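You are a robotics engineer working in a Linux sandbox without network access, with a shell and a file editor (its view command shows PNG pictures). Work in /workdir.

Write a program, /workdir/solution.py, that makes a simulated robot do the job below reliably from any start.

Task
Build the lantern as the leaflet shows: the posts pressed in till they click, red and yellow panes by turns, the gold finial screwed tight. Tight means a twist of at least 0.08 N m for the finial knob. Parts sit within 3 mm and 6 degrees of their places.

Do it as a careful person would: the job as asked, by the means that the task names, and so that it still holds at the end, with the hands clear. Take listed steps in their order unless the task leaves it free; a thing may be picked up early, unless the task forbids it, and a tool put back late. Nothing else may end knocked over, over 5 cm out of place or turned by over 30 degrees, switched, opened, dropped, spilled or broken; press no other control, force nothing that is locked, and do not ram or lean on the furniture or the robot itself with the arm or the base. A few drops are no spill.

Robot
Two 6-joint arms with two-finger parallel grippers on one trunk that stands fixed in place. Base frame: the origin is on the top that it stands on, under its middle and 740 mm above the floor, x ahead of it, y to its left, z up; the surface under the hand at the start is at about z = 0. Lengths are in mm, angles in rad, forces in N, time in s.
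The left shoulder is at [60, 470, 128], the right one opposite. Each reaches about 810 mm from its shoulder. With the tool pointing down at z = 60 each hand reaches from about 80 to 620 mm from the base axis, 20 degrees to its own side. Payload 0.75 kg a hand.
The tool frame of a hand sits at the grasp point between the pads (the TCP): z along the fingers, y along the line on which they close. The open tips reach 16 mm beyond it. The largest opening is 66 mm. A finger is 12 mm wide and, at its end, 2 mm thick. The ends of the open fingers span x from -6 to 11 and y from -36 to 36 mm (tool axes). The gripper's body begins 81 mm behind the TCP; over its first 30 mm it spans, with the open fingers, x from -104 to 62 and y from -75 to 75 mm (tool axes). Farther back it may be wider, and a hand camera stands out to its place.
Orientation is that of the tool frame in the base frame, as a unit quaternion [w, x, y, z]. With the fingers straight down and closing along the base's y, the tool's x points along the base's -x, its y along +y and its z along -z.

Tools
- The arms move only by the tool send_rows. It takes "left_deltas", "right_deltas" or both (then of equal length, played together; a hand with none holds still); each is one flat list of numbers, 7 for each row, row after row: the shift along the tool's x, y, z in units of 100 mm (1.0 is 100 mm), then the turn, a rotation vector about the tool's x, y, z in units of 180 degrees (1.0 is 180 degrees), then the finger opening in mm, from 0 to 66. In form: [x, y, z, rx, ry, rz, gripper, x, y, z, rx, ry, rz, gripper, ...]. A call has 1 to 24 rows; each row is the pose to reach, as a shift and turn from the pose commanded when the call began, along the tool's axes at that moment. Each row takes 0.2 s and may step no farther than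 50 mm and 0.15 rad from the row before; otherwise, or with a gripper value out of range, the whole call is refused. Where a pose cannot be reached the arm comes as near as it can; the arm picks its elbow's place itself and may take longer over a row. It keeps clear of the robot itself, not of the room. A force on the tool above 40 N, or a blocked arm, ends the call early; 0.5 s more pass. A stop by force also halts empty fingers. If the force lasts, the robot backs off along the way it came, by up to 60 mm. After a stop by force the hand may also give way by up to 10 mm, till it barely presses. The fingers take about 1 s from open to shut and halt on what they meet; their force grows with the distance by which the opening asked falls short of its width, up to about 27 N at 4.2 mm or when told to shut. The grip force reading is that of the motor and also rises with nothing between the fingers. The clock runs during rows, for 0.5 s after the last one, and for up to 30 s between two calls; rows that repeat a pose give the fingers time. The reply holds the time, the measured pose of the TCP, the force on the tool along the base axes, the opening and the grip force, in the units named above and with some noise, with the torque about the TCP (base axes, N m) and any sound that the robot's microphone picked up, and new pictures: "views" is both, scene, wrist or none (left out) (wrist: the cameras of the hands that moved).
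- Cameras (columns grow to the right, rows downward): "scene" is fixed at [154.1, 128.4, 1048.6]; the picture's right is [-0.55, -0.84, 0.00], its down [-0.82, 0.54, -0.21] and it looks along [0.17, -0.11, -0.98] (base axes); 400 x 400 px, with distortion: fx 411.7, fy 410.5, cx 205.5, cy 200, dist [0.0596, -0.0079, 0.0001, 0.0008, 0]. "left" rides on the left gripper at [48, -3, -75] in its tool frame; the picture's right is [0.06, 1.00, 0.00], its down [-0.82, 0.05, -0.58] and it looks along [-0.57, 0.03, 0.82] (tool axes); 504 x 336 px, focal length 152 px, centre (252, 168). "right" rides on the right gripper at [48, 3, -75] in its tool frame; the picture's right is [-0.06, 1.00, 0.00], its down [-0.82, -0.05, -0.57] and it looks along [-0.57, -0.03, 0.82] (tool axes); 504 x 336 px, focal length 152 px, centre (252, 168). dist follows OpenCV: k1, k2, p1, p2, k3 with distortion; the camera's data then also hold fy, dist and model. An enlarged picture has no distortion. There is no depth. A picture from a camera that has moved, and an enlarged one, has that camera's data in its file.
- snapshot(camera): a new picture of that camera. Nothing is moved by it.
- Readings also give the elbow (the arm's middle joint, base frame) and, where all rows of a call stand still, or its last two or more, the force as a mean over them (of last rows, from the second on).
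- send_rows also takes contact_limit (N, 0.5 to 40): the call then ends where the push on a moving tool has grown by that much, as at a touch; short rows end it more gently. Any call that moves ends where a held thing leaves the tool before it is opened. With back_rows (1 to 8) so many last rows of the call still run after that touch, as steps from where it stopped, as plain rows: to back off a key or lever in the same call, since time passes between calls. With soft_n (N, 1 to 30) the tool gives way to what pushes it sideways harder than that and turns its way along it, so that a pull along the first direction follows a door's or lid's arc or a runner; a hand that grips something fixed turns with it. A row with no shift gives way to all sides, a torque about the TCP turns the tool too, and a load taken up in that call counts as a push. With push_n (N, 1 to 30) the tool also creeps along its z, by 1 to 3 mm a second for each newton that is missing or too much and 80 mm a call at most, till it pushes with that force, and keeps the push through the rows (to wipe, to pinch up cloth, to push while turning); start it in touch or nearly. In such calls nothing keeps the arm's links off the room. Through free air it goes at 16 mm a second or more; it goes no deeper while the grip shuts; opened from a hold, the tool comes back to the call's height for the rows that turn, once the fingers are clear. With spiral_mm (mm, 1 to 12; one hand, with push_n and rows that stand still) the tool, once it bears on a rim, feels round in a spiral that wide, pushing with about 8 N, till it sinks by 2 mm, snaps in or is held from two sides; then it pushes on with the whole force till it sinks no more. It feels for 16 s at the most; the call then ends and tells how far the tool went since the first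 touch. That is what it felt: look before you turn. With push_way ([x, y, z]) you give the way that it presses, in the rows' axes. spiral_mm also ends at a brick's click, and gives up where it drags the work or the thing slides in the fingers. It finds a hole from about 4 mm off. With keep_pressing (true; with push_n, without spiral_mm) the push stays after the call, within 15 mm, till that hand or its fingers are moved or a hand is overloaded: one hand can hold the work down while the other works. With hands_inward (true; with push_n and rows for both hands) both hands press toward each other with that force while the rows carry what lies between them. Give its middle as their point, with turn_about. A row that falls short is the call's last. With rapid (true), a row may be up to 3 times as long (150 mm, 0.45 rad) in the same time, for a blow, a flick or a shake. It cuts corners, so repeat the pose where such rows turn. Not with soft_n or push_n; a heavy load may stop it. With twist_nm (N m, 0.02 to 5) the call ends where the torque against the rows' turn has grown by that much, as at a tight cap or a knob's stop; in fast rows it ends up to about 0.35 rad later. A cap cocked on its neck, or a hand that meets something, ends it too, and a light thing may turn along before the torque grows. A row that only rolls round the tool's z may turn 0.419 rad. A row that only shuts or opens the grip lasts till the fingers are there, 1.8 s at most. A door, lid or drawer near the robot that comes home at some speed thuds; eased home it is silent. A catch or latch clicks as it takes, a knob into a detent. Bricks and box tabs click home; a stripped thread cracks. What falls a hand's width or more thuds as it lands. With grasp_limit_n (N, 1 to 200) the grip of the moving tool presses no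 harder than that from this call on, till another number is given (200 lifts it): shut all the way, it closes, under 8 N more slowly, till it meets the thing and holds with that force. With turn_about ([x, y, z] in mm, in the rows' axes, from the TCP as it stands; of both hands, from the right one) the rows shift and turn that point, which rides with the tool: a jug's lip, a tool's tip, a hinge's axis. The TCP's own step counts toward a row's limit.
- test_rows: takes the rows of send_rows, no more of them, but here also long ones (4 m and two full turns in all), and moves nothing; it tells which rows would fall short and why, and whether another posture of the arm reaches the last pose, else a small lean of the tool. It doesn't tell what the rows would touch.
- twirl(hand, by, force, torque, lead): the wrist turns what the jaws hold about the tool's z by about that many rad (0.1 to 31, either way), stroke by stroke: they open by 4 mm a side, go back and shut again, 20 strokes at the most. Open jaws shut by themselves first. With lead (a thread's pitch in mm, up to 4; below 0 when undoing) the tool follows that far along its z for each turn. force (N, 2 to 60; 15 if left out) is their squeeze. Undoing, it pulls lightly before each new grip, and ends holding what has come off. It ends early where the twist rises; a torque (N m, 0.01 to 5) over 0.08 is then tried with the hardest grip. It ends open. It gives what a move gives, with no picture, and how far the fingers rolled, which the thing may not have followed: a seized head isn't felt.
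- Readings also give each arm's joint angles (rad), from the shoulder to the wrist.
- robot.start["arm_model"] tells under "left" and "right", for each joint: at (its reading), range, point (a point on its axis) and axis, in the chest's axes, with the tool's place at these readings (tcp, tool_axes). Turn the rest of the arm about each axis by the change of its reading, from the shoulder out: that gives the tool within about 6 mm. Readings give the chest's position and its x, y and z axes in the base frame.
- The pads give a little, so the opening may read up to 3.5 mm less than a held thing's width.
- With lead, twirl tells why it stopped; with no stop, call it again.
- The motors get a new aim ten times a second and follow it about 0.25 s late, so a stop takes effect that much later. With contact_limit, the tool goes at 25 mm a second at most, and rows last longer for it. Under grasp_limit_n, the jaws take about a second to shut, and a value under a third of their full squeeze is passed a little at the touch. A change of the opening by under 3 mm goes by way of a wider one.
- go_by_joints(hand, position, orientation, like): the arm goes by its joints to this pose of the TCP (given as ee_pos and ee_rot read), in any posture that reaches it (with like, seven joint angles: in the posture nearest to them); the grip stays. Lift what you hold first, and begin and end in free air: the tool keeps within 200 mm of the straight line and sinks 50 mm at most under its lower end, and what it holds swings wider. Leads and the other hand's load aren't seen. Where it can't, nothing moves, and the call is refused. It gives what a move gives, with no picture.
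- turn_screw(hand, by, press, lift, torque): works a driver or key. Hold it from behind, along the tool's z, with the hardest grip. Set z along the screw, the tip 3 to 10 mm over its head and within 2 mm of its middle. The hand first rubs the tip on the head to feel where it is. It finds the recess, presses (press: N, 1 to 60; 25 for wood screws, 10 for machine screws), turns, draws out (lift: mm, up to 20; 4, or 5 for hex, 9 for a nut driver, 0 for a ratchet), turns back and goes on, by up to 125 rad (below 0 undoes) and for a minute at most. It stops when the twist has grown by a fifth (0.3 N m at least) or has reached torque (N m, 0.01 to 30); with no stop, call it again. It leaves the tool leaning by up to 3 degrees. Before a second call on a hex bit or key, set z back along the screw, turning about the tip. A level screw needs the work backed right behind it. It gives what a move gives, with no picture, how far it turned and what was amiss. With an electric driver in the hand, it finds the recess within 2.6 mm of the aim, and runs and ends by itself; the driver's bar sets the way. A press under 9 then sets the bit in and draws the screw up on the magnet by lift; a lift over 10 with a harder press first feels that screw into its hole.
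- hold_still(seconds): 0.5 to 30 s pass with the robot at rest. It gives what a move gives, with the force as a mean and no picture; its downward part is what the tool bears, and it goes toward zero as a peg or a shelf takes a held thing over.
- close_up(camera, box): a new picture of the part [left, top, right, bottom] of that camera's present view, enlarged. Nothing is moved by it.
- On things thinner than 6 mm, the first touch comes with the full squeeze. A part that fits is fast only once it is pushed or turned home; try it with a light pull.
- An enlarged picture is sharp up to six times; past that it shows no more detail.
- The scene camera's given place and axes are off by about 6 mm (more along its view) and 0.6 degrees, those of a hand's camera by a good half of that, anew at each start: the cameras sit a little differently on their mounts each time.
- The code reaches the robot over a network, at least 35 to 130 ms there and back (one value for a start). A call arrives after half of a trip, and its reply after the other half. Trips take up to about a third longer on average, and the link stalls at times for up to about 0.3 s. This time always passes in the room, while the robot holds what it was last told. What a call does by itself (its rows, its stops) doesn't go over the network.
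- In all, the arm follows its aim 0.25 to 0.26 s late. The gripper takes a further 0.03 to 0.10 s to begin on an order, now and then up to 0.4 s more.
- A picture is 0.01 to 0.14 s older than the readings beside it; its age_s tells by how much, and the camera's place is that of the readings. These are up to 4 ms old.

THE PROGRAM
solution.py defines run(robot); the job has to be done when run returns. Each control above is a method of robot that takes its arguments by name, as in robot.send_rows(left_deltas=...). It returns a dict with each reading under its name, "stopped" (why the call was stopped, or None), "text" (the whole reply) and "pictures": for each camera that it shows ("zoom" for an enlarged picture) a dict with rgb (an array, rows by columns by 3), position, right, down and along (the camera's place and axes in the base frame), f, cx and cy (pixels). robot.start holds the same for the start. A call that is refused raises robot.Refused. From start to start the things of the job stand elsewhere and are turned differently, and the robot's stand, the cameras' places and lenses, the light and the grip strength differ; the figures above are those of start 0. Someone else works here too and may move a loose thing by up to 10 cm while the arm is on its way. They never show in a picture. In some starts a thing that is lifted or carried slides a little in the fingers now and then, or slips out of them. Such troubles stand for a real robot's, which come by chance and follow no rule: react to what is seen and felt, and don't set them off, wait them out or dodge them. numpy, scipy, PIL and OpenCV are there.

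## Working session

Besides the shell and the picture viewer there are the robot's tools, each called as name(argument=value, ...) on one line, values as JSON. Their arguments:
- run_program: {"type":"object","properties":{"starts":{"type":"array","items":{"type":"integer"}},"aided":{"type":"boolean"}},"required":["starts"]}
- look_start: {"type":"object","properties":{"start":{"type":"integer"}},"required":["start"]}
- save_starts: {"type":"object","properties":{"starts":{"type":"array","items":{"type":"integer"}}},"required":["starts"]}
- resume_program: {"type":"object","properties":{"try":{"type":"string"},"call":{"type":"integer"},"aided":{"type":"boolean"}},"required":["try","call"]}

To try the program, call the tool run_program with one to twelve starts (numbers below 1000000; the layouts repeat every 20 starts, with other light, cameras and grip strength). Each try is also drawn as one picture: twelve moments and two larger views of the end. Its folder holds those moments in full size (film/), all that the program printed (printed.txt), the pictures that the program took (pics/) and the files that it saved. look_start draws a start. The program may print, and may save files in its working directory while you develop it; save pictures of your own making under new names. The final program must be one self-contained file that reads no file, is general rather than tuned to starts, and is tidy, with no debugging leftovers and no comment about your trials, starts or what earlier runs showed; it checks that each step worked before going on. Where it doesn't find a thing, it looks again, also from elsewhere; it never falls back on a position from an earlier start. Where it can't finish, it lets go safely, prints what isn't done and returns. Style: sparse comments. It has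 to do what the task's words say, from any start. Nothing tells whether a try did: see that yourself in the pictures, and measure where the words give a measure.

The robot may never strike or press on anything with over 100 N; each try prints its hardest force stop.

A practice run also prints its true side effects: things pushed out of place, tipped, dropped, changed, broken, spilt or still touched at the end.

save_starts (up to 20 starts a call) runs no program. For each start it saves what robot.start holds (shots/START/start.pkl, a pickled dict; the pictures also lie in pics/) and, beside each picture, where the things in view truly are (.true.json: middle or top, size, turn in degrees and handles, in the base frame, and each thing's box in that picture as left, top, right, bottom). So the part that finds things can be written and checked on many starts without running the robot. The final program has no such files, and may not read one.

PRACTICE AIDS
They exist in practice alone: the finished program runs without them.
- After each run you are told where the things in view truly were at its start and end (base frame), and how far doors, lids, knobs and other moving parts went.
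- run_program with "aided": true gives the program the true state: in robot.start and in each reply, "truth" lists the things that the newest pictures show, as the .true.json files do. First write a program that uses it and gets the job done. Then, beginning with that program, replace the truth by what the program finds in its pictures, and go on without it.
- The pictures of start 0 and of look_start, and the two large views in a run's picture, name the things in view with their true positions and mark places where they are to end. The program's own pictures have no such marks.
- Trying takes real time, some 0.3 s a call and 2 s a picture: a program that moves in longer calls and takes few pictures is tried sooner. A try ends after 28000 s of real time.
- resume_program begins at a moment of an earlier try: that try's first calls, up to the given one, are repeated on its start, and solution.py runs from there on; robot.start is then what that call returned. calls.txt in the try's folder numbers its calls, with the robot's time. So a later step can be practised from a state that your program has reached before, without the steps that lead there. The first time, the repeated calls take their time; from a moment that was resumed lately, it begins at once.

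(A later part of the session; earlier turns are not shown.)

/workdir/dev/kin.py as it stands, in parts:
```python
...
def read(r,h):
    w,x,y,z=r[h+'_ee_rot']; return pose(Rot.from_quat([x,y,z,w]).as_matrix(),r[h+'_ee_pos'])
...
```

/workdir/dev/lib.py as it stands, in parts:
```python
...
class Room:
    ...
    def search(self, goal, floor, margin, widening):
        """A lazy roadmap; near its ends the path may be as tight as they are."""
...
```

run_program(starts=[55,56,57,58,59,60,61,62,63,64,65,66])

```text
start 55: the program ran to its end; ended at 1428 s after 799 calls; force stops 0; side effects: none; picture: runs/039_start55/film.png
truly, at the start (base frame, mm): electric candle middle [513.0, 9.0, 36.0], turned 156.0 degrees; red pane middle [397.0, -253.0, 71.0], turned -88.0 degrees; yellow pane middle [397.0, -333.0, 71.0], turned -88.0 degrees; red pane middle [438.0, -252.0, 71.0], turned -88.0 degrees; yellow pane middle [442.0, -332.0, 71.0], turned -88.0 degrees; red pane middle [483.0, -250.0, 71.0], turned -88.0 degrees; yellow pane middle [487.0, -330.0, 71.0], turned -88.0 degrees; lantern frame middle [182.0, 184.0, 7.0], turned 144.0 degrees; lantern roof middle [175.0, -304.0, 35.0], turned 28.0 degrees; lantern post middle [441.0, 219.0, 79.0], turned 77.0 degrees; lantern post middle [430.0, 169.0, 79.0], turned 77.0 degrees; lantern post middle [418.0, 118.0, 79.0], turned 77.0 degrees; lantern post middle [492.0, 208.0, 79.0], turned 77.0 degrees; lantern post middle [480.0, 157.0, 79.0], turned 77.0 degrees; lantern post middle [468.0, 106.0, 79.0], turned 77.0 degrees; finial knob middle [337.0, 128.0, 22.0], turned -65.0 degrees
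truly, at the end (base frame, mm): electric candle middle [285.0, -70.0, 54.0], turned 172.0 degrees; red pane middle [227.0, -69.0, 84.0], turned -90.0 degrees; yellow pane middle [256.0, -121.0, 84.0], turned -30.0 degrees; red pane middle [315.0, -121.0, 84.0], turned -150.0 degrees; lantern frame middle [286.0, -70.0, 159.0], turned 150.0 degrees; lantern roof middle [287.0, -70.0, 192.0], turned 30.0 degrees; lantern post middle [285.0, -138.0, 92.0], turned 30.0 degrees; lantern post middle [344.0, -104.0, 92.0], turned 60.0 degrees; lantern post middle [226.0, -104.0, 92.0], turned 45.0 degrees; lantern post middle [345.0, -36.0, 92.0], turned 44.0 degrees; lantern post middle [227.0, -36.0, 92.0], turned 45.0 degrees; finial knob middle [287.0, -70.0, 239.0], turned -95.0 degrees; front stop middle [264.0, 400.0, 30.0], turned -90.0 degrees; front stop middle [264.0, 468.0, 30.0], turned -90.0 degrees; small yellow cup middle [350.0, 372.0, 30.0], turned -65.0 degrees; small red cup middle [350.0, 460.0, 30.0], turned -90.0 degrees
done
time 1427.5 placed 16

start 56: the program ran to its end; ended at 1481 s after 886 calls; force stops 0; side effects: none; picture: runs/039_start56/film.png
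truly, at the start (base frame, mm): electric candle middle [413.0, -148.0, 36.0], turned -92.0 degrees; red pane middle [391.0, -273.0, 71.0], turned -84.0 degrees; yellow pane middle [396.0, -353.0, 71.0], turned -84.0 degrees; red pane middle [433.0, -269.0, 71.0], turned -84.0 degrees; yellow pane middle [441.0, -349.0, 71.0], turned -84.0 degrees; red pane middle [478.0, -265.0, 71.0], turned -84.0 degrees; yellow pane middle [486.0, -344.0, 71.0], turned -84.0 degrees; lantern frame middle [219.0, 144.0, 7.0], turned -80.0 degrees; lantern roof middle [137.0, -306.0, 35.0], turned 80.0 degrees; lantern post middle [381.0, 199.0, 79.0], turned 101.0 degrees; lantern post middle [391.0, 148.0, 79.0], turned 101.0 degrees; lantern post middle [401.0, 97.0, 79.0], turned 101.0 degrees; lantern post middle [432.0, 209.0, 79.0], turned 101.0 degrees; lantern post middle [442.0, 158.0, 79.0], turned 101.0 degrees; lantern post middle [452.0, 107.0, 79.0], turned 101.0 degrees; finial knob middle [541.0, 159.0, 22.0], turned -124.0 degrees
truly, at the end (base frame, mm): electric candle middle [286.0, -69.0, 54.0], turned -76.0 degrees; red pane middle [227.0, -69.0, 84.0], turned -90.0 degrees; yellow pane middle [256.0, -120.0, 84.0], turned -30.0 degrees; red pane middle [315.0, -120.0, 84.0], turned -150.0 degrees; lantern frame middle [286.0, -68.0, 159.0], turned -30.0 degrees; lantern roof middle [286.0, -68.0, 192.0], turned 30.0 degrees; lantern post middle [286.0, -137.0, 92.0], turned 59.0 degrees; lantern post middle [227.0, -103.0, 92.0], turned 75.0 degrees; lantern post middle [345.0, -103.0, 92.0], turned 90.0 degrees; lantern post middle [286.0, -1.0, 92.0], turned 75.0 degrees; lantern post middle [227.0, -35.0, 92.0], turned 72.0 degrees; finial knob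 middle [286.0, -68.0, 239.0], turned -168.0 degrees; front stop middle [264.0, 400.0, 30.0], turned -90.0 degrees; small yellow cup middle [350.0, 372.0, 30.0], turned -65.0 degrees; front stop middle [264.0, 468.0, 30.0], turned -90.0 degrees; small red cup middle [350.0, 460.0, 30.0], turned -90.0 degrees
done
time 1480.8 placed 16

start 57: the program ran to its end; ended at 1015 s after 687 calls; force stops 0; side effects: none; picture: runs/039_start57/film.png
truly, at the start (base frame, mm): electric candle middle [430.0, -24.0, 36.0], turned -73.0 degrees; red pane middle [382.0, -265.0, 71.0], turned -90.0 degrees; yellow pane middle [378.0, -345.0, 71.0], turned -90.0 degrees; red pane middle [423.0, -265.0, 71.0], turned -90.0 degrees; yellow pane middle [423.0, -345.0, 71.0], turned -90.0 degrees; red pane middle [468.0, -265.0, 71.0], turned -90.0 degrees; yellow pane middle [468.0, -345.0, 71.0], turned -90.0 degrees; lantern frame middle [186.0, 171.0, 7.0], turned 140.0 degrees; lantern roof middle [158.0, -300.0, 35.0], turned -17.0 degrees; lantern post middle [427.0, 207.0, 79.0], turned 125.0 degrees; lantern post middle [457.0, 164.0, 79.0], turned 125.0 degrees; lantern post middle [486.0, 122.0, 79.0], turned 125.0 degrees; lantern post middle [470.0, 237.0, 79.0], turned 125.0 degrees; lantern post middle [499.0, 194.0, 79.0], turned 125.0 degrees; lantern post middle [529.0, 151.0, 79.0], turned 125.0 degrees; finial knob middle [426.0, -148.0, 22.0], turned -74.0 degrees
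truly, at the end (base frame, mm): electric candle middle [285.0, -70.0, 54.0], turned -62.0 degrees; red pane middle [315.0, -19.0, 84.0], turned -30.0 degrees; yellow pane middle [256.0, -19.0, 84.0], turned -150.0 degrees; red pane middle [226.0, -70.0, 84.0], turned -90.0 degrees; yellow pane middle [255.0, -121.0, 84.0], turned 150.0 degrees; red pane middle [314.0, -121.0, 84.0], turned -150.0 degrees; lantern frame middle [285.0, -71.0, 159.0], turned 150.0 degrees; lantern roof middle [158.0, -300.0, 35.0], turned -17.0 degrees; lantern post middle [285.0, -138.0, 92.0], turned 106.0 degrees; lantern post middle [226.0, -104.0, 92.0], turned 93.0 degrees; lantern post middle [344.0, -36.0, 92.0], turned 105.0 degrees; lantern post middle [344.0, -104.0, 92.0], turned 89.0 degrees; lantern post middle [226.0, -36.0, 92.0], turned 75.0 degrees; lantern post middle [285.0, -2.0, 92.0], turned 105.0 degrees; finial knob middle [426.0, -148.0, 22.0], turned -74.0 degrees; front stop middle [264.0, 400.0, 30.0], turned -90.0 degrees
Trouble the frame is not where it was
Trouble the frame is not where it was
time 1014.9 placed 14

start 58: the program ran to its end; ended at 1811 s after 1100 calls; force stops 0; side effects: none; picture: runs/039_start58/film.png
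truly, at the start (base frame, mm): electric candle middle [463.0, -70.0, 36.0], turned -88.0 degrees; red pane middle [406.0, -262.0, 71.0], turned -83.0 degrees; yellow pane middle [412.0, -342.0, 71.0], turned -83.0 degrees; red pane middle [447.0, -257.0, 71.0], turned -83.0 degrees; yellow pane middle [457.0, -337.0, 71.0], turned -83.0 degrees; red pane middle [492.0, -252.0, 71.0], turned -83.0 degrees; yellow pane middle [502.0, -331.0, 71.0], turned -83.0 degrees; lantern frame middle [263.0, 169.0, 7.0], turned 107.0 degrees; lantern roof middle [233.0, -324.0, 35.0], turned 109.0 degrees; lantern post middle [436.0, 127.0, 79.0], turned 102.0 degrees; lantern post middle [447.0, 76.0, 79.0], turned 102.0 degrees; lantern post middle [458.0, 26.0, 79.0], turned 102.0 degrees; lantern post middle [487.0, 138.0, 79.0], turned 102.0 degrees; lantern post middle [498.0, 87.0, 79.0], turned 102.0 degrees; lantern post middle [509.0, 37.0, 79.0], turned 102.0 degrees; finial knob middle [394.0, -451.0, 22.0], turned -23.0 degrees
truly, at the end (base frame, mm): electric candle middle [285.0, -70.0, 54.0], turned -72.0 degrees; red pane middle [315.0, -19.0, 84.0], turned -30.0 degrees; yellow pane middle [256.0, -19.0, 84.0], turned -150.0 degrees; red pane middle [226.0, -70.0, 84.0], turned -90.0 degrees; yellow pane middle [256.0, -121.0, 84.0], turned -30.0 degrees; red pane middle [315.0, -121.0, 84.0], turned -150.0 degrees; yellow pane middle [344.0, -70.0, 84.0], turned -90.0 degrees; lantern frame middle [285.0, -70.0, 159.0], turned 89.0 degrees; lantern roof middle [286.0, -69.0, 192.0], turned 149.0 degrees; lantern post middle [285.0, -138.0, 92.0], turned 75.0 degrees; lantern post middle [344.0, -104.0, 92.0], turned 90.0 degrees; lantern post middle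 [226.0, -36.0, 92.0], turned 74.0 degrees; lantern post middle [226.0, -104.0, 92.0], turned 60.0 degrees; lantern post middle [344.0, -36.0, 92.0], turned 89.0 degrees; lantern post middle [285.0, -2.0, 92.0], turned 90.0 degrees; finial knob middle [286.0, -69.0, 239.0], turned 37.0 degrees
done
time 1810.9 placed 16

start 59: the program ran to its end; ended at 1008 s after 689 calls; force stops 0; side effects: none; picture: runs/039_start59/film.png
truly, at the start (base frame, mm): electric candle middle [520.0, -72.0, 36.0], turned 146.0 degrees; red pane middle [418.0, -187.0, 71.0], turned -94.0 degrees; yellow pane middle [409.0, -267.0, 71.0], turned -94.0 degrees; red pane middle [459.0, -190.0, 71.0], turned -94.0 degrees; yellow pane middle [454.0, -270.0, 71.0], turned -94.0 degrees; red pane middle [504.0, -194.0, 71.0], turned -94.0 degrees; yellow pane middle [498.0, -273.0, 71.0], turned -94.0 degrees; lantern frame middle [151.0, 213.0, 7.0], turned 86.0 degrees; lantern roof middle [272.0, -415.0, 35.0], turned -82.0 degrees; lantern post middle [469.0, 123.0, 79.0], turned 93.0 degrees; lantern post middle [472.0, 72.0, 79.0], turned 93.0 degrees; lantern post middle [475.0, 20.0, 79.0], turned 93.0 degrees; lantern post middle [521.0, 126.0, 79.0], turned 93.0 degrees; lantern post middle [524.0, 75.0, 79.0], turned 93.0 degrees; lantern post middle [527.0, 23.0, 79.0], turned 93.0 degrees; finial knob middle [406.0, 80.0, 22.0], turned -167.0 degrees
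truly, at the end (base frame, mm): electric candle middle [285.0, -71.0, 54.0], turned -169.0 degrees; red pane middle [315.0, -19.0, 84.0], turned -30.0 degrees; red pane middle [227.0, -70.0, 84.0], turned -90.0 degrees; yellow pane middle [256.0, -121.0, 84.0], turned -30.0 degrees; red pane middle [315.0, -121.0, 84.0], turned -150.0 degrees; lantern frame middle [286.0, -70.0, 159.0], turned 90.0 degrees; lantern roof middle [286.0, -69.0, 192.0], turned -90.0 degrees; lantern post middle [344.0, -104.0, 92.0], turned 76.0 degrees; lantern post middle [227.0, -104.0, 92.0], turned 61.0 degrees; lantern post middle [286.0, -138.0, 92.0], turned 105.0 degrees; lantern post middle [285.0, -2.0, 92.0], turned 75.0 degrees; finial knob middle [406.0, 80.0, 22.0], turned -167.0 degrees; front stop middle [264.0, 400.0, 30.0], turned -90.0 degrees; front stop middle [264.0, 468.0, 30.0], turned -90.0 degrees; small yellow cup middle [350.0, 372.0, 30.0], turned -65.0 degrees; small red cup middle [350.0, 460.0, 30.0], turned -90.0 degrees
Trouble the roof is not where it was
Trouble the roof is not where it was
time 1007.9 placed 15

start 60: the program ran to its end; ended at 998 s after 644 calls; force stops 0; side effects: none; picture: runs/039_start60/film.png
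truly, at the start (base frame, mm): electric candle middle [451.0, -21.0, 36.0], turned -78.0 degrees; red pane middle [397.0, -265.0, 71.0], turned -86.0 degrees; yellow pane middle [399.0, -345.0, 71.0], turned -86.0 degrees; red pane middle [438.0, -262.0, 71.0], turned -86.0 degrees; yellow pane middle [443.0, -342.0, 71.0], turned -86.0 degrees; red pane middle [483.0, -260.0, 71.0], turned -86.0 degrees; yellow pane middle [488.0, -339.0, 71.0], turned -86.0 degrees; lantern frame middle [191.0, 188.0, 7.0], turned -35.0 degrees; lantern roof middle [187.0, -296.0, 35.0], turned 13.0 degrees; lantern post middle [404.0, 239.0, 79.0], turned 110.0 degrees; lantern post middle [422.0, 190.0, 79.0], turned 110.0 degrees; lantern post middle [440.0, 142.0, 79.0], turned 110.0 degrees; lantern post middle [453.0, 257.0, 79.0], turned 110.0 degrees; lantern post middle [471.0, 208.0, 79.0], turned 110.0 degrees; lantern post middle [489.0, 160.0, 79.0], turned 110.0 degrees; finial knob middle [326.0, -220.0, 22.0], turned 84.0 degrees
truly, at the end (base frame, mm): electric candle middle [286.0, -70.0, 54.0], turned -64.0 degrees; red pane middle [315.0, -19.0, 84.0], turned -30.0 degrees; yellow pane middle [256.0, -19.0, 84.0], turned -150.0 degrees; red pane middle [226.0, -70.0, 84.0], turned -90.0 degrees; yellow pane middle [256.0, -122.0, 84.0], turned -30.0 degrees; red pane middle [315.0, -121.0, 84.0], turned -150.0 degrees; yellow pane middle [342.0, -71.0, 84.0], turned -90.0 degrees; lantern frame middle [285.0, -71.0, 159.0], turned -30.0 degrees; lantern roof middle [187.0, -296.0, 35.0], turned 13.0 degrees; lantern post middle [285.0, -138.0, 92.0], turned 75.0 degrees; lantern post middle [344.0, -104.0, 92.0], turned 89.0 degrees; lantern post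 middle [344.0, -36.0, 92.0], turned 87.0 degrees; lantern post middle [226.0, -104.0, 92.0], turned 60.0 degrees; lantern post middle [285.0, -2.0, 92.0], turned 90.0 degrees; lantern post middle [226.0, -36.0, 92.0], turned 75.0 degrees; finial knob middle [326.0, -220.0, 22.0], turned 84.0 degrees
Trouble the frame is not where it was
Trouble the frame is not where it was
time 998.4 placed 14

start 61: the program ran to its end; ended at 1370 s after 828 calls; force stops 0; side effects: none; picture: runs/039_start61/film.png
truly, at the start (base frame, mm): electric candle middle [489.0, 119.0, 36.0], turned -14.0 degrees; red pane middle [376.0, -261.0, 71.0], turned -73.0 degrees; yellow pane middle [396.0, -338.0, 71.0], turned -73.0 degrees; red pane middle [416.0, -249.0, 71.0], turned -73.0 degrees; yellow pane middle [439.0, -325.0, 71.0], turned -73.0 degrees; red pane middle [459.0, -236.0, 71.0], turned -73.0 degrees; yellow pane middle [482.0, -312.0, 71.0], turned -73.0 degrees; lantern frame middle [157.0, 164.0, 7.0], turned 99.0 degrees; lantern roof middle [188.0, -290.0, 35.0], turned -18.0 degrees; lantern post middle [363.0, 243.0, 79.0], turned 96.0 degrees; lantern post middle [368.0, 192.0, 79.0], turned 96.0 degrees; lantern post middle [374.0, 140.0, 79.0], turned 96.0 degrees; lantern post middle [414.0, 249.0, 79.0], turned 96.0 degrees; lantern post middle [420.0, 198.0, 79.0], turned 96.0 degrees; lantern post middle [426.0, 146.0, 79.0], turned 96.0 degrees; finial knob middle [288.0, 125.0, 22.0], turned -159.0 degrees
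truly, at the end (base frame, mm): yellow pane middle [256.0, -121.0, 84.0], turned -30.0 degrees; red pane middle [315.0, -121.0, 84.0], turned -150.0 degrees; lantern frame middle [286.0, -70.0, 159.0], turned 90.0 degrees; lantern roof middle [286.0, -71.0, 192.0], turned 31.0 degrees; lantern post middle [285.0, -138.0, 92.0], turned 46.0 degrees; lantern post middle [344.0, -104.0, 92.0], turned 75.0 degrees; lantern post middle [226.0, -37.0, 92.0], turned 75.0 degrees; lantern post middle [226.0, -105.0, 92.0], turned 60.0 degrees; lantern post middle [344.0, -36.0, 92.0], turned 75.0 degrees; finial knob middle [286.0, -71.0, 239.0], turned -174.0 degrees; front stop middle [264.0, 400.0, 30.0], turned -90.0 degrees; front stop middle [264.0, 468.0, 30.0], turned -90.0 degrees; small yellow cup middle [350.0, 372.0, 30.0], turned -65.0 degrees; yellow price ticket middle [216.0, 400.0, 23.0], turned -90.0 degrees; small red cup middle [350.0, 460.0, 30.0], turned -90.0 degrees; red price ticket middle [216.0, 468.0, 23.0], turned -90.0 degrees
Trouble the base is not where it was
done
time 1369.9 placed 16

start 62: the program ran to its end; ended at 1278 s after 741 calls; force stops 0; side effects: none; picture: runs/039_start62/film.png
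truly, at the start (base frame, mm): electric candle middle [432.0, -78.0, 36.0], turned -50.0 degrees; red pane middle [405.0, -268.0, 71.0], turned -72.0 degrees; yellow pane middle [426.0, -345.0, 71.0], turned -72.0 degrees; red pane middle [444.0, -255.0, 71.0], turned -72.0 degrees; yellow pane middle [469.0, -331.0, 71.0], turned -72.0 degrees; red pane middle [487.0, -241.0, 71.0], turned -72.0 degrees; yellow pane middle [512.0, -317.0, 71.0], turned -72.0 degrees; lantern frame middle [143.0, 247.0, 7.0], turned 169.0 degrees; lantern roof middle [230.0, -251.0, 35.0], turned 111.0 degrees; lantern post middle [397.0, 263.0, 79.0], turned 68.0 degrees; lantern post middle [378.0, 215.0, 79.0], turned 68.0 degrees; lantern post middle [359.0, 166.0, 79.0], turned 68.0 degrees; lantern post middle [445.0, 244.0, 79.0], turned 68.0 degrees; lantern post middle [426.0, 196.0, 79.0], turned 68.0 degrees; lantern post middle [407.0, 147.0, 79.0], turned 68.0 degrees; finial knob middle [410.0, 64.0, 22.0], turned -83.0 degrees
truly, at the end (base frame, mm): electric candle middle [286.0, -19.0, 54.0], turned -36.0 degrees; red pane middle [227.0, -19.0, 84.0], turned -91.0 degrees; red pane middle [315.0, -71.0, 84.0], turned -151.0 degrees; yellow pane middle [256.0, -71.0, 84.0], turned -31.0 degrees; lantern frame middle [286.0, -20.0, 159.0], turned 89.0 degrees; lantern roof middle [287.0, -20.0, 192.0], turned 150.0 degrees; lantern post middle [344.0, -55.0, 92.0], turned 45.0 degrees; lantern post middle [285.0, -88.0, 92.0], turned 29.0 degrees; lantern post middle [226.0, -54.0, 92.0], turned 29.0 degrees; lantern post middle [345.0, 13.0, 92.0], turned 29.0 degrees; lantern post middle [227.0, 14.0, 92.0], turned 29.0 degrees; finial knob middle [287.0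, -20.0, 239.0], turned -69.0 degrees; front stop middle [264.0, 450.0, 30.0], turned -90.0 degrees; yellow price ticket middle [216.0, 450.0, 23.0], turned -90.0 degrees; small yellow cup middle [350.0, 422.0, 30.0], turned -65.0 degrees; front stop middle [264.0, 518.0, 30.0], turned -90.0 degrees
done
time 1277.8 placed 16

start 63: the program ran to its end; ended at 1369 s after 790 calls; force stops 0; side effects: none; picture: runs/039_start63/film.png
truly, at the start (base frame, mm): electric candle middle [483.0, 277.0, 36.0], turned -163.0 degrees; red pane middle [322.0, -210.0, 71.0], turned -81.0 degrees; yellow pane middle [330.0, -289.0, 71.0], turned -81.0 degrees; red pane middle [363.0, -203.0, 71.0], turned -81.0 degrees; yellow pane middle [375.0, -282.0, 71.0], turned -81.0 degrees; red pane middle [407.0, -197.0, 71.0], turned -81.0 degrees; yellow pane middle [419.0, -276.0, 71.0], turned -81.0 degrees; lantern frame middle [207.0, 237.0, 7.0], turned -84.0 degrees; lantern roof middle [60.0, -227.0, 35.0], turned 1.0 degrees; lantern post middle [341.0, 268.0, 79.0], turned 101.0 degrees; lantern post middle [351.0, 217.0, 79.0], turned 101.0 degrees; lantern post middle [360.0, 166.0, 79.0], turned 101.0 degrees; lantern post middle [392.0, 278.0, 79.0], turned 101.0 degrees; lantern post middle [402.0, 227.0, 79.0], turned 101.0 degrees; lantern post middle [412.0, 176.0, 79.0], turned 101.0 degrees; finial knob middle [243.0, -182.0, 22.0], turned -169.0 degrees
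truly, at the end (base frame, mm): electric candle middle [286.0, -20.0, 54.0], turned 167.0 degrees; yellow pane middle [257.0, -68.0, 84.0], turned -30.0 degrees; red pane middle [315.0, -71.0, 84.0], turned -150.0 degrees; lantern frame middle [286.0, -19.0, 159.0], turned -90.0 degrees; lantern roof middle [286.0, -20.0, 192.0], turned 30.0 degrees; lantern post middle [285.0, -88.0, 92.0], turned 60.0 degrees; lantern post middle [226.0, -54.0, 92.0], turned 60.0 degrees; lantern post middle [226.0, 14.0, 92.0], turned 75.0 degrees; lantern post middle [344.0, -54.0, 92.0], turned 75.0 degrees; lantern post middle [344.0, 14.0, 92.0], turned 75.0 degrees; lantern post middle [285.0, 48.0, 92.0], turned 75.0 degrees; finial knob middle [286.0, -20.0, 239.0], turned -153.0 degrees; front stop middle [264.0, 450.0, 30.0], turned -90.0 degrees; small yellow cup middle [350.0, 422.0, 30.0], turned -65.0 degrees; yellow price ticket middle [216.0, 450.0, 23.0], turned -90.0 degrees; front stop middle [264.0, 518.0, 30.0], turned -90.0 degrees
done
time 1369.3 placed 16

start 64: the program ran to its end; ended at 930 s after 619 calls; force stops 0; side effects: none; picture: runs/039_start64/film.png
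truly, at the start (base frame, mm): electric candle middle [607.0, 242.0, 36.0], turned -68.0 degrees; red pane middle [403.0, -292.0, 71.0], turned -99.0 degrees; yellow pane middle [388.0, -370.0, 71.0], turned -99.0 degrees; red pane middle [445.0, -298.0, 71.0], turned -99.0 degrees; yellow pane middle [432.0, -377.0, 71.0], turned -99.0 degrees; red pane middle [489.0, -305.0, 71.0], turned -99.0 degrees; yellow pane middle [476.0, -384.0, 71.0], turned -99.0 degrees; lantern frame middle [184.0, 174.0, 7.0], turned -162.0 degrees; lantern roof middle [137.0, -305.0, 35.0], turned 161.0 degrees; lantern post middle [385.0, 274.0, 79.0], turned 77.0 degrees; lantern post middle [373.0, 223.0, 79.0], turned 77.0 degrees; lantern post middle [361.0, 173.0, 79.0], turned 77.0 degrees; lantern post middle [436.0, 262.0, 79.0], turned 77.0 degrees; lantern post middle [424.0, 211.0, 79.0], turned 77.0 degrees; lantern post middle [412.0, 161.0, 79.0], turned 77.0 degrees; finial knob middle [452.0, 95.0, 22.0], turned 101.0 degrees
truly, at the end (base frame, mm): electric candle middle [286.0, -71.0, 54.0], turned -113.0 degrees; red pane middle [315.0, -19.0, 84.0], turned -30.0 degrees; yellow pane middle [256.0, -19.0, 84.0], turned -150.0 degrees; red pane middle [226.0, -70.0, 84.0], turned -90.0 degrees; yellow pane middle [254.0, -122.0, 84.0], turned 150.0 degrees; red pane middle [315.0, -121.0, 84.0], turned -150.0 degrees; lantern frame middle [286.0, -70.0, 159.0], turned -150.0 degrees; lantern roof middle [287.0, -70.0, 192.0], turned 150.0 degrees; lantern post middle [226.0, -104.0, 92.0], turned 30.0 degrees; lantern post middle [285.0, -138.0, 92.0], turned 30.0 degrees; lantern post middle [344.0, -104.0, 92.0], turned 60.0 degrees; lantern post middle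 [344.0, -36.0, 92.0], turned 45.0 degrees; lantern post middle [226.0, -36.0, 92.0], turned 46.0 degrees; lantern post middle [285.0, -2.0, 92.0], turned 60.0 degrees; finial knob middle [452.0, 95.0, 22.0], turned 101.0 degrees; front stop middle [264.0, 400.0, 30.0], turned -90.0 degrees
Trouble the roof is not where it was
Trouble the roof is not where it was
time 929.5 placed 15

start 65: the program ran to its end; ended at 1289 s after 754 calls; force stops 0; side effects: none; picture: runs/039_start65/film.png
truly, at the start (base frame, mm): electric candle middle [414.0, -71.0, 36.0], turned 130.0 degrees; red pane middle [371.0, -285.0, 71.0], turned -87.0 degrees; yellow pane middle [372.0, -365.0, 71.0], turned -87.0 degrees; red pane middle [412.0, -282.0, 71.0], turned -87.0 degrees; yellow pane middle [417.0, -362.0, 71.0], turned -87.0 degrees; red pane middle [457.0, -280.0, 71.0], turned -87.0 degrees; yellow pane middle [462.0, -360.0, 71.0], turned -87.0 degrees; lantern frame middle [183.0, 154.0, 7.0], turned -69.0 degrees; lantern roof middle [182.0, -282.0, 35.0], turned 82.0 degrees; lantern post middle [475.0, 181.0, 79.0], turned 87.0 degrees; lantern post middle [472.0, 129.0, 79.0], turned 87.0 degrees; lantern post middle [469.0, 78.0, 79.0], turned 87.0 degrees; lantern post middle [527.0, 178.0, 79.0], turned 87.0 degrees; lantern post middle [524.0, 126.0, 79.0], turned 87.0 degrees; lantern post middle [521.0, 74.0, 79.0], turned 87.0 degrees; finial knob middle [523.0, -292.0, 22.0], turned 38.0 degrees
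truly, at the end (base frame, mm): electric candle middle [285.0, -69.0, 54.0], turned 144.0 degrees; red pane middle [225.0, -69.0, 84.0], turned -90.0 degrees; yellow pane middle [255.0, -121.0, 84.0], turned 150.0 degrees; red pane middle [314.0, -120.0, 84.0], turned -150.0 degrees; lantern frame middle [285.0, -69.0, 159.0], turned -90.0 degrees; lantern roof middle [285.0, -68.0, 192.0], turned 30.0 degrees; lantern post middle [284.0, -137.0, 92.0], turned 46.0 degrees; lantern post middle [226.0, -104.0, 92.0], turned 46.0 degrees; lantern post middle [343.0, -103.0, 92.0], turned 60.0 degrees; lantern post middle [225.0, -36.0, 92.0], turned 45.0 degrees; finial knob middle [285.0, -68.0, 239.0], turned 83.0 degrees; front stop middle [264.0, 400.0, 30.0], turned -90.0 degrees; front stop middle [264.0, 468.0, 30.0], turned -90.0 degrees; yellow price ticket middle [216.0, 400.0, 23.0], turned -90.0 degrees; small yellow cup middle [350.0, 372.0, 30.0], turned -65.0 degrees; small red cup middle [350.0, 460.0, 30.0], turned -90.0 degrees
done
time 1289.0 placed 16

start 66: the program ran to its end; ended at 1351 s after 782 calls; force stops 0; side effects: none; picture: runs/039_start66/film.png
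truly, at the start (base frame, mm): electric candle middle [356.0, -208.0, 36.0], turned 52.0 degrees; red pane middle [373.0, -326.0, 71.0], turned -88.0 degrees; yellow pane middle [373.0, -406.0, 71.0], turned -88.0 degrees; red pane middle [414.0, -325.0, 71.0], turned -88.0 degrees; yellow pane middle [418.0, -405.0, 71.0], turned -88.0 degrees; red pane middle [459.0, -323.0, 71.0], turned -88.0 degrees; yellow pane middle [463.0, -403.0, 71.0], turned -88.0 degrees; lantern frame middle [157.0, 181.0, 7.0], turned -1.0 degrees; lantern roof middle [64.0, -194.0, 35.0], turned 17.0 degrees; lantern post middle [394.0, 217.0, 79.0], turned 88.0 degrees; lantern post middle [393.0, 165.0, 79.0], turned 88.0 degrees; lantern post middle [391.0, 113.0, 79.0], turned 88.0 degrees; lantern post middle [446.0, 215.0, 79.0], turned 88.0 degrees; lantern post middle [445.0, 163.0, 79.0], turned 88.0 degrees; lantern post middle [443.0, 111.0, 79.0], turned 88.0 degrees; finial knob middle [547.0, 193.0, 22.0], turned -162.0 degrees
truly, at the end (base frame, mm): yellow pane middle [257.0, -19.0, 84.0], turned -151.0 degrees; red pane middle [227.0, -69.0, 84.0], turned -91.0 degrees; yellow pane middle [256.0, -120.0, 84.0], turned -31.0 degrees; red pane middle [315.0, -121.0, 84.0], turned -151.0 degrees; lantern frame middle [286.0, -70.0, 159.0], turned 29.0 degrees; lantern roof middle [286.0, -69.0, 192.0], turned 29.0 degrees; lantern post middle [285.0, -138.0, 92.0], turned 45.0 degrees; lantern post middle [227.0, -103.0, 92.0], turned 59.0 degrees; lantern post middle [345.0, -37.0, 92.0], turned 74.0 degrees; lantern post middle [344.0, -105.0, 92.0], turned 60.0 degrees; lantern post middle [228.0, -35.0, 92.0], turned 45.0 degrees; lantern post middle [287.0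, -2.0, 92.0], turned 74.0 degrees; finial knob middle [286.0, -69.0, 239.0], turned 166.0 degrees; front stop middle [264.0, 400.0, 30.0], turned -90.0 degrees; front stop middle [264.0, 468.0, 30.0], turned -90.0 degrees; yellow price ticket middle [216.0, 400.0, 23.0], turned -90.0 degrees
done
time 1351.2 placed 16
```

```bash
cd /workdir/runs; for s in 55 56 57 58 59 60 61 62 63 64 65 66; do echo "== $s"; grep -E "FAKE|trace_base|TROUBLE|RISEN" 039_start$s/trace.txt | cut -c1-170 | head -14; done
```

```text
== 55
[461 763s] FAKE shift of the base 13 [278.69 -65.8   30.  ]
[477 785s] trace_base [313.69 -95.8   30.  ] 30.25587505444761
[483 792s] trace_base [313.69 -95.8   30.  ] 30.25587505444761
[489 799s] trace_base [277.95 -66.28  30.  ] 30.269101183661046
== 56
== 57
[149 240s] TROUBLE the candle does not go into its place ['build', 'put_candle', 'install', 'install', 'fit_in']
[621 936s] FAKE shift of the base 14 [296.49 -74.44  30.  ]
[639 960s] trace_base [ 331.49 -104.44   30.  ] 29.264858269238797
[645 966s] trace_base [ 331.49 -104.44   30.  ] 29.264858269238797
[651 972s] trace_base [ 331.49 -104.44   30.  ] 29.264858269238797
[653 972s] TROUBLE the frame is not where it was ['put_roof', 'install', 'install', 'check_carrier', 'check_carrier']
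[671 997s] trace_base [ 331.49 -104.44   30.  ] 29.264858269238797
[677 1003s] trace_base [ 331.49 -104.44   30.  ] 29.264858269238797
[683 1009s] trace_base [ 331.49 -104.44   30.  ] 29.264858269238797
[685 1009s] TROUBLE the frame is not where it was ['put_roof', 'install', 'install', 'check_carrier', 'check_carrier']
== 58
[128 205s] TROUBLE right arm stopped: stopped in row 3 (right hand): the force on the tool changed by as much as was asked; the commanded pose now lies on the row's line,
[194 309s] TROUBLE right arm stopped: stopped in row 3 (right hand): the force on the tool changed by as much as was asked; the commanded pose now lies on the row's line,
[294 465s] TROUBLE right arm stopped: stopped in row 3 (right hand): the force on the tool changed by as much as was asked; the commanded pose now lies on the row's line,
[360 569s] TROUBLE right arm stopped: stopped in row 3 (right hand): the force on the tool changed by as much as was asked; the commanded pose now lies on the row's line,
== 59
[623 930s] FAKE shift of the base 15 [285.43 -72.33  30.  ]
[641 952s] trace_base [ 320.43 -102.33   30.  ] 29.90377955704023
[647 957s] trace_base [ 320.43 -102.33   30.  ] 29.90377955704023
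[653 962s] trace_base [ 320.43 -102.33   30.  ] 29.90377955704023
[655 962s] TROUBLE the roof is not where it was ['put_finial', 'install', 'install', 'check_carrier', 'check_carrier']
[673 989s] trace_base [ 320.43 -102.33   30.  ] 29.90377955704023
[679 995s] trace_base [ 320.43 -102.33   30.  ] 29.90377955704023
[685 1002s] trace_base [ 320.43 -102.33   30.  ] 29.90377955704023
[687 1002s] TROUBLE the roof is not where it was ['put_finial', 'install', 'install', 'check_carrier', 'check_carrier']
== 60
[578 914s] FAKE shift of the base 14 [281.63 -72.63  30.  ]
[596 940s] trace_base [ 316.63 -102.63   30.  ] 29.72622329787644
[602 946s] trace_base [ 316.63 -102.63   30.  ] 29.72622329787644
[608 952s] trace_base [ 316.63 -102.63   30.  ] 29.72622329787644
[610 952s] TROUBLE the frame is not where it was ['put_roof', 'install', 'install', 'check_carrier', 'check_carrier']
[628 979s] trace_base [ 316.63 -102.63   30.  ] 29.72622329787644
[634 985s] trace_base [ 316.63 -102.63   30.  ] 29.72622329787644
[640 992s] trace_base [ 316.63 -102.63   30.  ] 29.72622329787644
[642 992s] TROUBLE the frame is not where it was ['put_roof', 'install', 'install', 'check_carrier', 'check_carrier']
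== 61
[473 736s] FAKE shift of the base 13 [279.98 -73.44  30.  ]
[489 756s] trace_base [ 314.98 -103.44   30.  ] 29.646427609840508
[495 762s] trace_base [ 314.98 -103.44   30.  ] 29.646427609840508
[501 768s] trace_base [ 314.98 -103.44   30.  ] 29.646427609840508
[503 768s] TROUBLE the base is not where it was ['build', 'put_frame', 'straighten_panes', 'check_carrier', 'check_carrier']
[521 795s] trace_base [280.47 -74.12  30.  ] 29.821501844180556
== 62
[472 746s] FAKE shift of the base 13 [297.79 -24.76  30.  ]
[488 767s] trace_base [332.79 -54.76  30.  ] 28.657257738544196
[494 773s] trace_base [332.79 -54.76  30.  ] 28.657257738544196
[500 780s] trace_base [298.02 -25.17  30.  ] 28.720467544247253
== 63
[472 739s] FAKE shift of the base 13 [284.78 -18.34  30.  ]
[488 761s] trace_base [284.69 -18.9   30.  ] 30.303438217199872
== 64
[553 856s] FAKE shift of the base 15 [298.12 -68.33  30.  ]
[571 879s] trace_base [333.12 -98.33  30.  ] 29.64737348200272
[577 883s] trace_base [333.12 -98.33  30.  ] 29.64737348200272
[583 888s] trace_base [333.12 -98.33  30.  ] 29.64737348200272
[585 888s] TROUBLE the roof is not where it was ['put_finial', 'install', 'install', 'check_carrier', 'check_carrier']
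[603 913s] trace_base [333.12 -98.33  30.  ] 29.64737348200272
[609 918s] trace_base [333.12 -98.33  30.  ] 29.64737348200272
[615 923s] trace_base [333.12 -98.33  30.  ] 29.64737348200272
[617 923s] TROUBLE the roof is not where it was ['put_finial', 'install', 'install', 'check_carrier', 'check_carrier']
== 65
== 66
[476 770s] FAKE shift of the base 13 [293.51 -74.35  30.  ]
[492 792s] trace_base [293.09 -74.45  30.  ] 28.71528327502353
```

```bash
cd /workdir/runs; grep -E "seated pane|steadied|=== install|checkpoint" 039_start63/trace.txt | tail -50 | cut -c1-150; cat ../dev/s2.py
```

```text
[493 761s]   fit sight_seated pane slack 3 moved [-0.19  0.04 -0.42] [-0.05  0.2   0.32] share 0.83 good 53 at [225.47 -19.52  17.58]
[493 761s] seated pane [225.66 -19.56] [ 0.04  0.1  -0.42]
[494 761s]   fit sight_seated pane slack 3 moved [-0.07  0.03 -0.81] [ 0.09  1.87 -0.02] share 0.98 good 63 at [343.38 -18.86  17.19]
[494 761s] seated pane [343.44 -18.89] [ 2.09 -0.09 -0.84]
[495 761s]   fit sight_seated pane slack 3 moved [-0.17  0.41 -0.89] [2.31 1.64 0.15] share 0.76 good 57 at [314.12 -69.64  17.11]
[495 761s] seated pane [314.29 -70.06] [ 2.81  0.35 -0.97]
[502 777s]   fit sight_seated pane slack 3 moved [ 0.   -0.43 -0.33] [-2.97  2.03 -0.2 ] share 0.97 good 58 at [313.94  32.28  17.67]
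[502 777s] seated pane [313.94  32.7 ] [-3.76  0.56 -0.46]
[506 781s]   fit sight_seated pane slack 3 moved [ 0.19  0.13 -0.38] [ 0.07  0.11 -0.03] share 0.92 good 47 at [314.17  32.6   17.62]
[506 781s] seated pane [313.98  32.47] [-0.2   0.26 -0.38]
[508 785s] steadied
[516 802s]   fit sight_seated pane slack 3 moved [-0.57 -0.45 -0.16] [-3.1   1.66 -0.2 ] share 0.81 good 48 at [255.43 -70.05  17.84]
[516 802s] seated pane [256.   -69.61] [ 3.37  0.37 -0.28]
[522 808s]   fit sight_seated pane slack 3 moved [-0.03 -0.09 -0.25] [ 1.22 -0.92 -0.4 ] share 0.77 good 36 at [256.09 -69.93  17.75]
[522 808s] seated pane [256.12 -69.83] [-1.83  0.21 -0.27]
[527 814s]   fit sight_seated pane slack 3 moved [-0.04 -0.07 -0.09] [ 1.43 -1.09  0.19] share 0.72 good 34 at [256.07 -69.55  17.91]
[527 814s] seated pane [256.11 -69.48] [-2.13  0.27 -0.13]
[533 820s]   fit sight_seated pane slack 3 moved [-0.33 -0.49  0.18] [-1.27  0.78 -0.07] share 0.77 good 40 at [255.71 -70.21  18.18]
[533 820s] seated pane [256.04 -69.72] [ 1.12 -0.01  0.16]
[535 824s] steadied
[540 832s]   fit sight_seated pane slack 3 moved [-0.32 -0.05 -0.94] [0.03 2.   0.3 ] share 1.00 good 37 at [343.68 -17.63  17.06]
[540 832s] seated pane [344.   -17.58] [ 1.98 -0.09 -0.98]
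[549 840s]   fit sight_seated pane slack 3 moved [-0.17  0.01 -0.58] [-0.06  3.34  0.28] share 0.97 good 37 at [343.82 -17.8   17.42]
[549 840s] seated pane [343.99 -17.81] [ 3.68  0.09 -0.69]
[553 845s]   fit sight_seated pane slack 3 moved [ 0.02  0.09 -0.94] [-0.13 -0.26  0.11] share 0.97 good 36 at [343.97 -17.78  17.06]
[553 845s] seated pane [343.94 -17.87] [-0.27  0.24 -0.94]
[555 848s] steadied
[560 856s]   fit sight_seated pane slack 3 moved [ 0.26  0.07 -0.58] [2.84 2.21 0.05] share 0.97 good 65 at [314.52 -69.06  17.42]
[560 856s] seated pane [314.26 -69.13] [ 4.18  0.82 -0.71]
[564 861s]   fit sight_seated pane slack 3 moved [ 0.11  0.16 -0.34] [-1.19 -0.51  0.24] share 0.93 good 42 at [314.81 -68.95  17.66]
[564 861s] seated pane [314.7  -69.11] [-1.57  0.36 -0.36]
[566 865s] steadied
[570 870s]   fit sight_seated pane slack 3 moved [ 0.02  0.26 -1.93] [-0.47  0.22  0.41] share 0.81 good 60 at [254.7   31.88  16.07]
[570 870s] seated pane [254.67  31.62] [-0.56  0.64 -1.93]
[571 870s]   fit sight_seated pane slack 3 moved [-0.2   0.02 -2.21] [-0.46  0.29 -0.01] share 0.89 good 62 at [313.36  32.    15.79]
[571 870s] seated pane [313.56  31.98] [-0.54 -0.16 -2.21]
[572 870s]   fit sight_seated pane slack 3 moved [-0.69 -0.32 -1.14] [-1.44  0.82 -0.53] share 0.95 good 72 at [254.62 -70.71  16.86]
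[572 870s] seated pane [255.31 -70.38] [ 1.28  0.43 -1.17]
[573 870s]   fit sight_seated pane slack 3 moved [-0.6  -0.21 -0.02] [0.11 0.3  0.63] share 0.94 good 51 at [224.95 -19.78  17.98]
[573 870s] seated pane [225.55 -19.57] [-0.25 -0.34 -0.02]
[574 870s]   fit sight_seated pane slack 3 moved [ 0.03 -0.09 -1.39] [ 0.11 -0.02 -0.11] share 1.00 good 58 at [343.36 -18.92  16.61]
[574 870s] seated pane [343.33 -18.83] [ 0.01 -0.21 -1.39]
[575 870s]   fit sight_seated pane slack 3 moved [ 0.29 -0.05 -1.56] [-1.2  -0.59  0.16] share 0.97 good 74 at [314.49 -70.06  16.44]
[575 870s] seated pane [314.2  -70.01] [-1.35  0.34 -1.58]
[575 870s] checkpoint 13
[575 870s] === install frame 13
[602 918s] checkpoint 14
[602 918s] === install roof 14
[630 964s] checkpoint 15
[630 964s] === install finial 15
import re,glob,sys,numpy as np
for d in sorted(glob.glob('/workdir/runs/03[0-9]_start*/trace.txt')):
    if int(d.split('/')[3][:3])<int(sys.argv[1]): continue
    tot=0; last=None; ev=[]; q=None; tw=[]; worst=0
    for l in open(d):
        m=re.search(r'roll (\S+) (\w+) (\S+) q6 (\S+) gap (\S+) z \[([^\]]*)\]',l)
        if not m: continue
        by,st,t,q6,g=float(m.group(1)),m.group(2),float(m.group(3)),float(m.group(4)),float(m.group(5)); p=np.array(m.group(6).split(),float)
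        if g<30:
            tot+=q6-q
            if by>.1 and last is not None:
                dr=np.linalg.norm((p-last)[:2])
                if dr>4.2 or st=='True': ev.append(f'{tot:.1f}:{dr:.0f}mm'+'S'*(st=='True'))
            if by<.1: tw.append(t)
            last=p
        else:
            last=None
            if by<-1 or by>1: ltw,tw=tw,[]
        q=q6
    print(d.split('/')[3],f'total {tot:.1f}',' '.join(ev),'|',' '.join(f'{100*t:.0f}' for t in ltw))
```

```bash
cd /workdir/runs; ls 039_start63 039_start63/film | head -60; cat 039_start63/printed.txt | tail -5 | cut -c1-300; cd ../dev; python3 s2.py 39 | cut -c1-220
```

```text
039_start63:
calls.txt
cp_0.pkl
cp_1.pkl
cp_10.pkl
cp_11.pkl
cp_12.pkl
cp_13.pkl
cp_14.pkl
cp_15.pkl
cp_2.pkl
cp_3.pkl
cp_4.pkl
cp_5.pkl
cp_6.pkl
cp_8.pkl
cp_9.pkl
film
film.png
log.pkl
notes.pkl
pics
printed.txt
solution.py
trace.txt

039_start63/film:
00_0s.png
01_44s.png
02_104s.png
03_151s.png
04_215s.png
05_301s.png
06_467s.png
07_646s.png
08_802s.png
09_939s.png
10_1162s.png
11_1369s.png
done
time 1369.3 placed 16
039_start55 total 37.9 37.7:1mmS | 8 12 17 19 17 13 19 19 20 21 18 20 18 20 28 30
039_start56 total 38.0 38.0:0mmS | 5 17 36
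039_start57 total 0.0  | 5 17 36
039_start58 total 37.8 37.5:0mmS | -4 16 18 19 20 17 13 16 22 20 16 20 14 20 22 21 22 32 33
039_start59 total 0.0  | -4 16 18 19 20 17 13 16 22 20 16 20 14 20 22 21 22 32 33
039_start60 total 0.0  | -4 16 18 19 20 17 13 16 22 20 16 20 14 20 22 21 22 32 33
039_start61 total 37.7 37.5:0mmS | -2 13 13 14 21 21 21 18 20 19 24 19 20 20 17 22 32
039_start62 total 37.9 37.8:0mmS | 7 10 17 16 19 29 26
039_start63 total 37.8 37.4:0mmS | 7 9 13 9 13 12 13 9 13 12 15 13 14 12 15 20 17 16 18 16 21 17 19 14 17 15 16 29 35
039_start64 total 0.0  | 7 9 13 9 13 12 13 9 13 12 15 13 14 12 15 20 17 16 18 16 21 17 19 14 17 15 16 29 35
039_start65 total 37.9  | -3 14 12 8 16 13 13 13 13 18 20 13 17 16 16 18 12 18 28 34
039_start66 total 37.7 37.5:0mmS | 6 16 14 16 14 13 16 19 17 17 22 17 20 18 19 29 35
```

View /workdir/runs/039_start63/film.png

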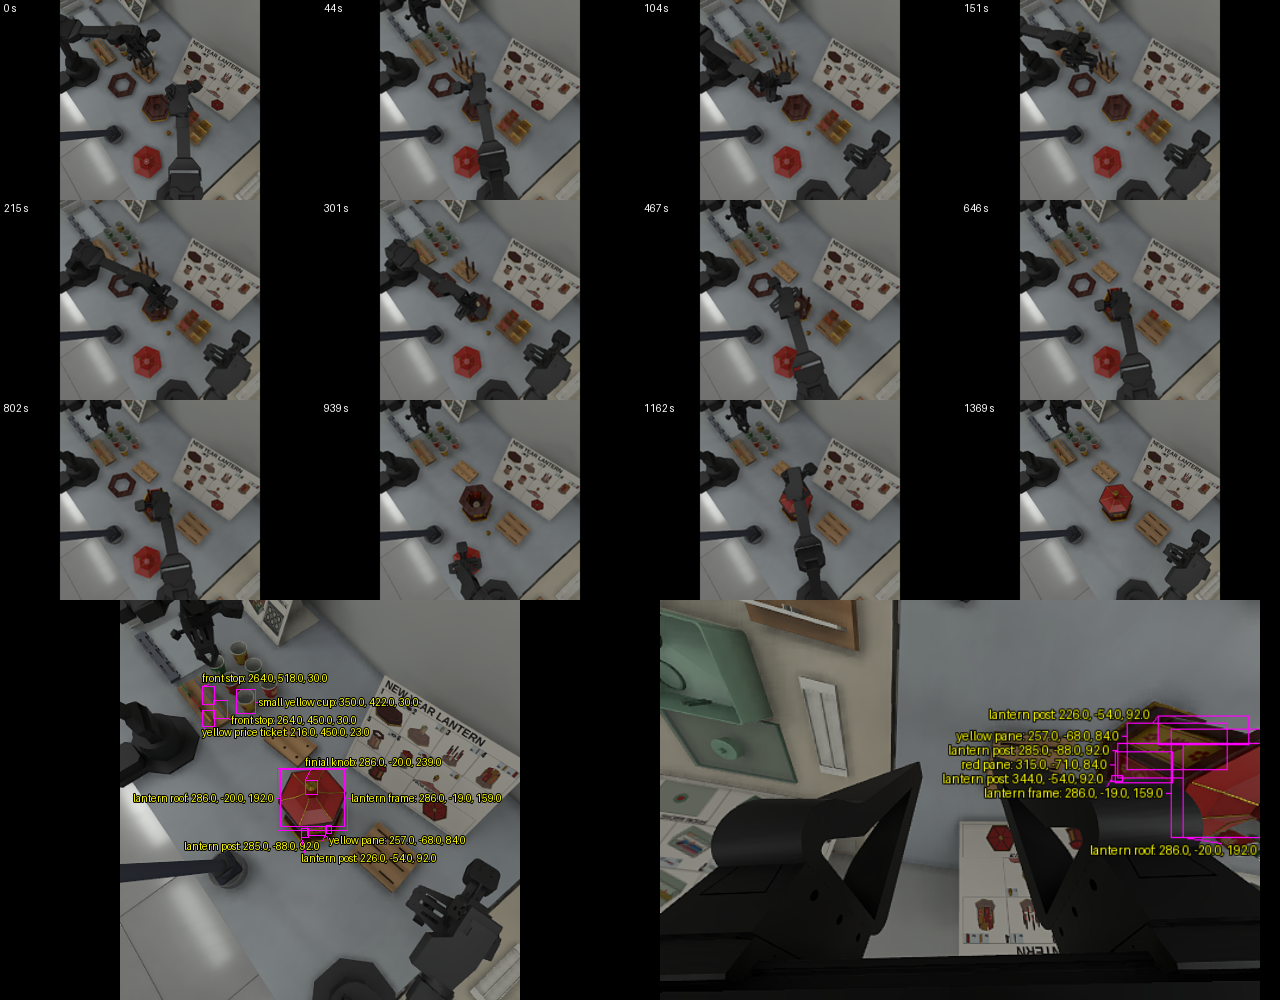

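```bash
cd /workdir/dev; cat > s3.py <<'EOF'
import re,glob,sys,numpy as np
# last round of straighten_panes per try, and the steadying sequences
for d in sorted(glob.glob('/workdir/runs/%s_start*/trace.txt'%sys.argv[1])):
    L=open(d).read().split('\n'); i=[k for k,l in enumerate(L) if '=== install frame' in l]
    if not i: continue
    S=[re.search(r'seated pane \[([^\]]*)\] (None|\[([^\]]*)\])',l) for l in L[:i[0]] if 'seated pane' in l]
    out=[]
    for m in S[-6:]:
        p=np.array(m.group(1).split(),float); o=np.array(m.group(3).split(),float) if m.group(3) else [np.nan]
        out.append('(%.0f,%.0f) %+.1f'%(*p,o[0]))
    print(d.split('/')[3][4:],'steadied',sum('steadied' in l for l in L),'|',' '.join(out))
EOF
python3 s3.py 039; python3 s3.py 031; python3 s3.py 030
```

```text
Traceback (most recent call last):
  File "/workdir/dev/s3.py", line 9, in <module>
    p=np.array(m.group(1).split(),float); o=np.array(m.group(3).split(),float) if m.group(3) else [np.nan]
               ^^^^^^^
AttributeError: 'NoneType' object has no attribute 'group'
Traceback (most recent call last):
  File "/workdir/dev/s3.py", line 9, in <module>
    p=np.array(m.group(1).split(),float); o=np.array(m.group(3).split(),float) if m.group(3) else [np.nan]
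               ^^^^^^^
AttributeError: 'NoneType' object has no attribute 'group'
Traceback (most recent call last):
  File "/workdir/dev/s3.py", line 9, in <module>
    p=np.array(m.group(1).split(),float); o=np.array(m.group(3).split(),float) if m.group(3) else [np.nan]
               ^^^^^^^
AttributeError: 'NoneType' object has no attribute 'group'
```

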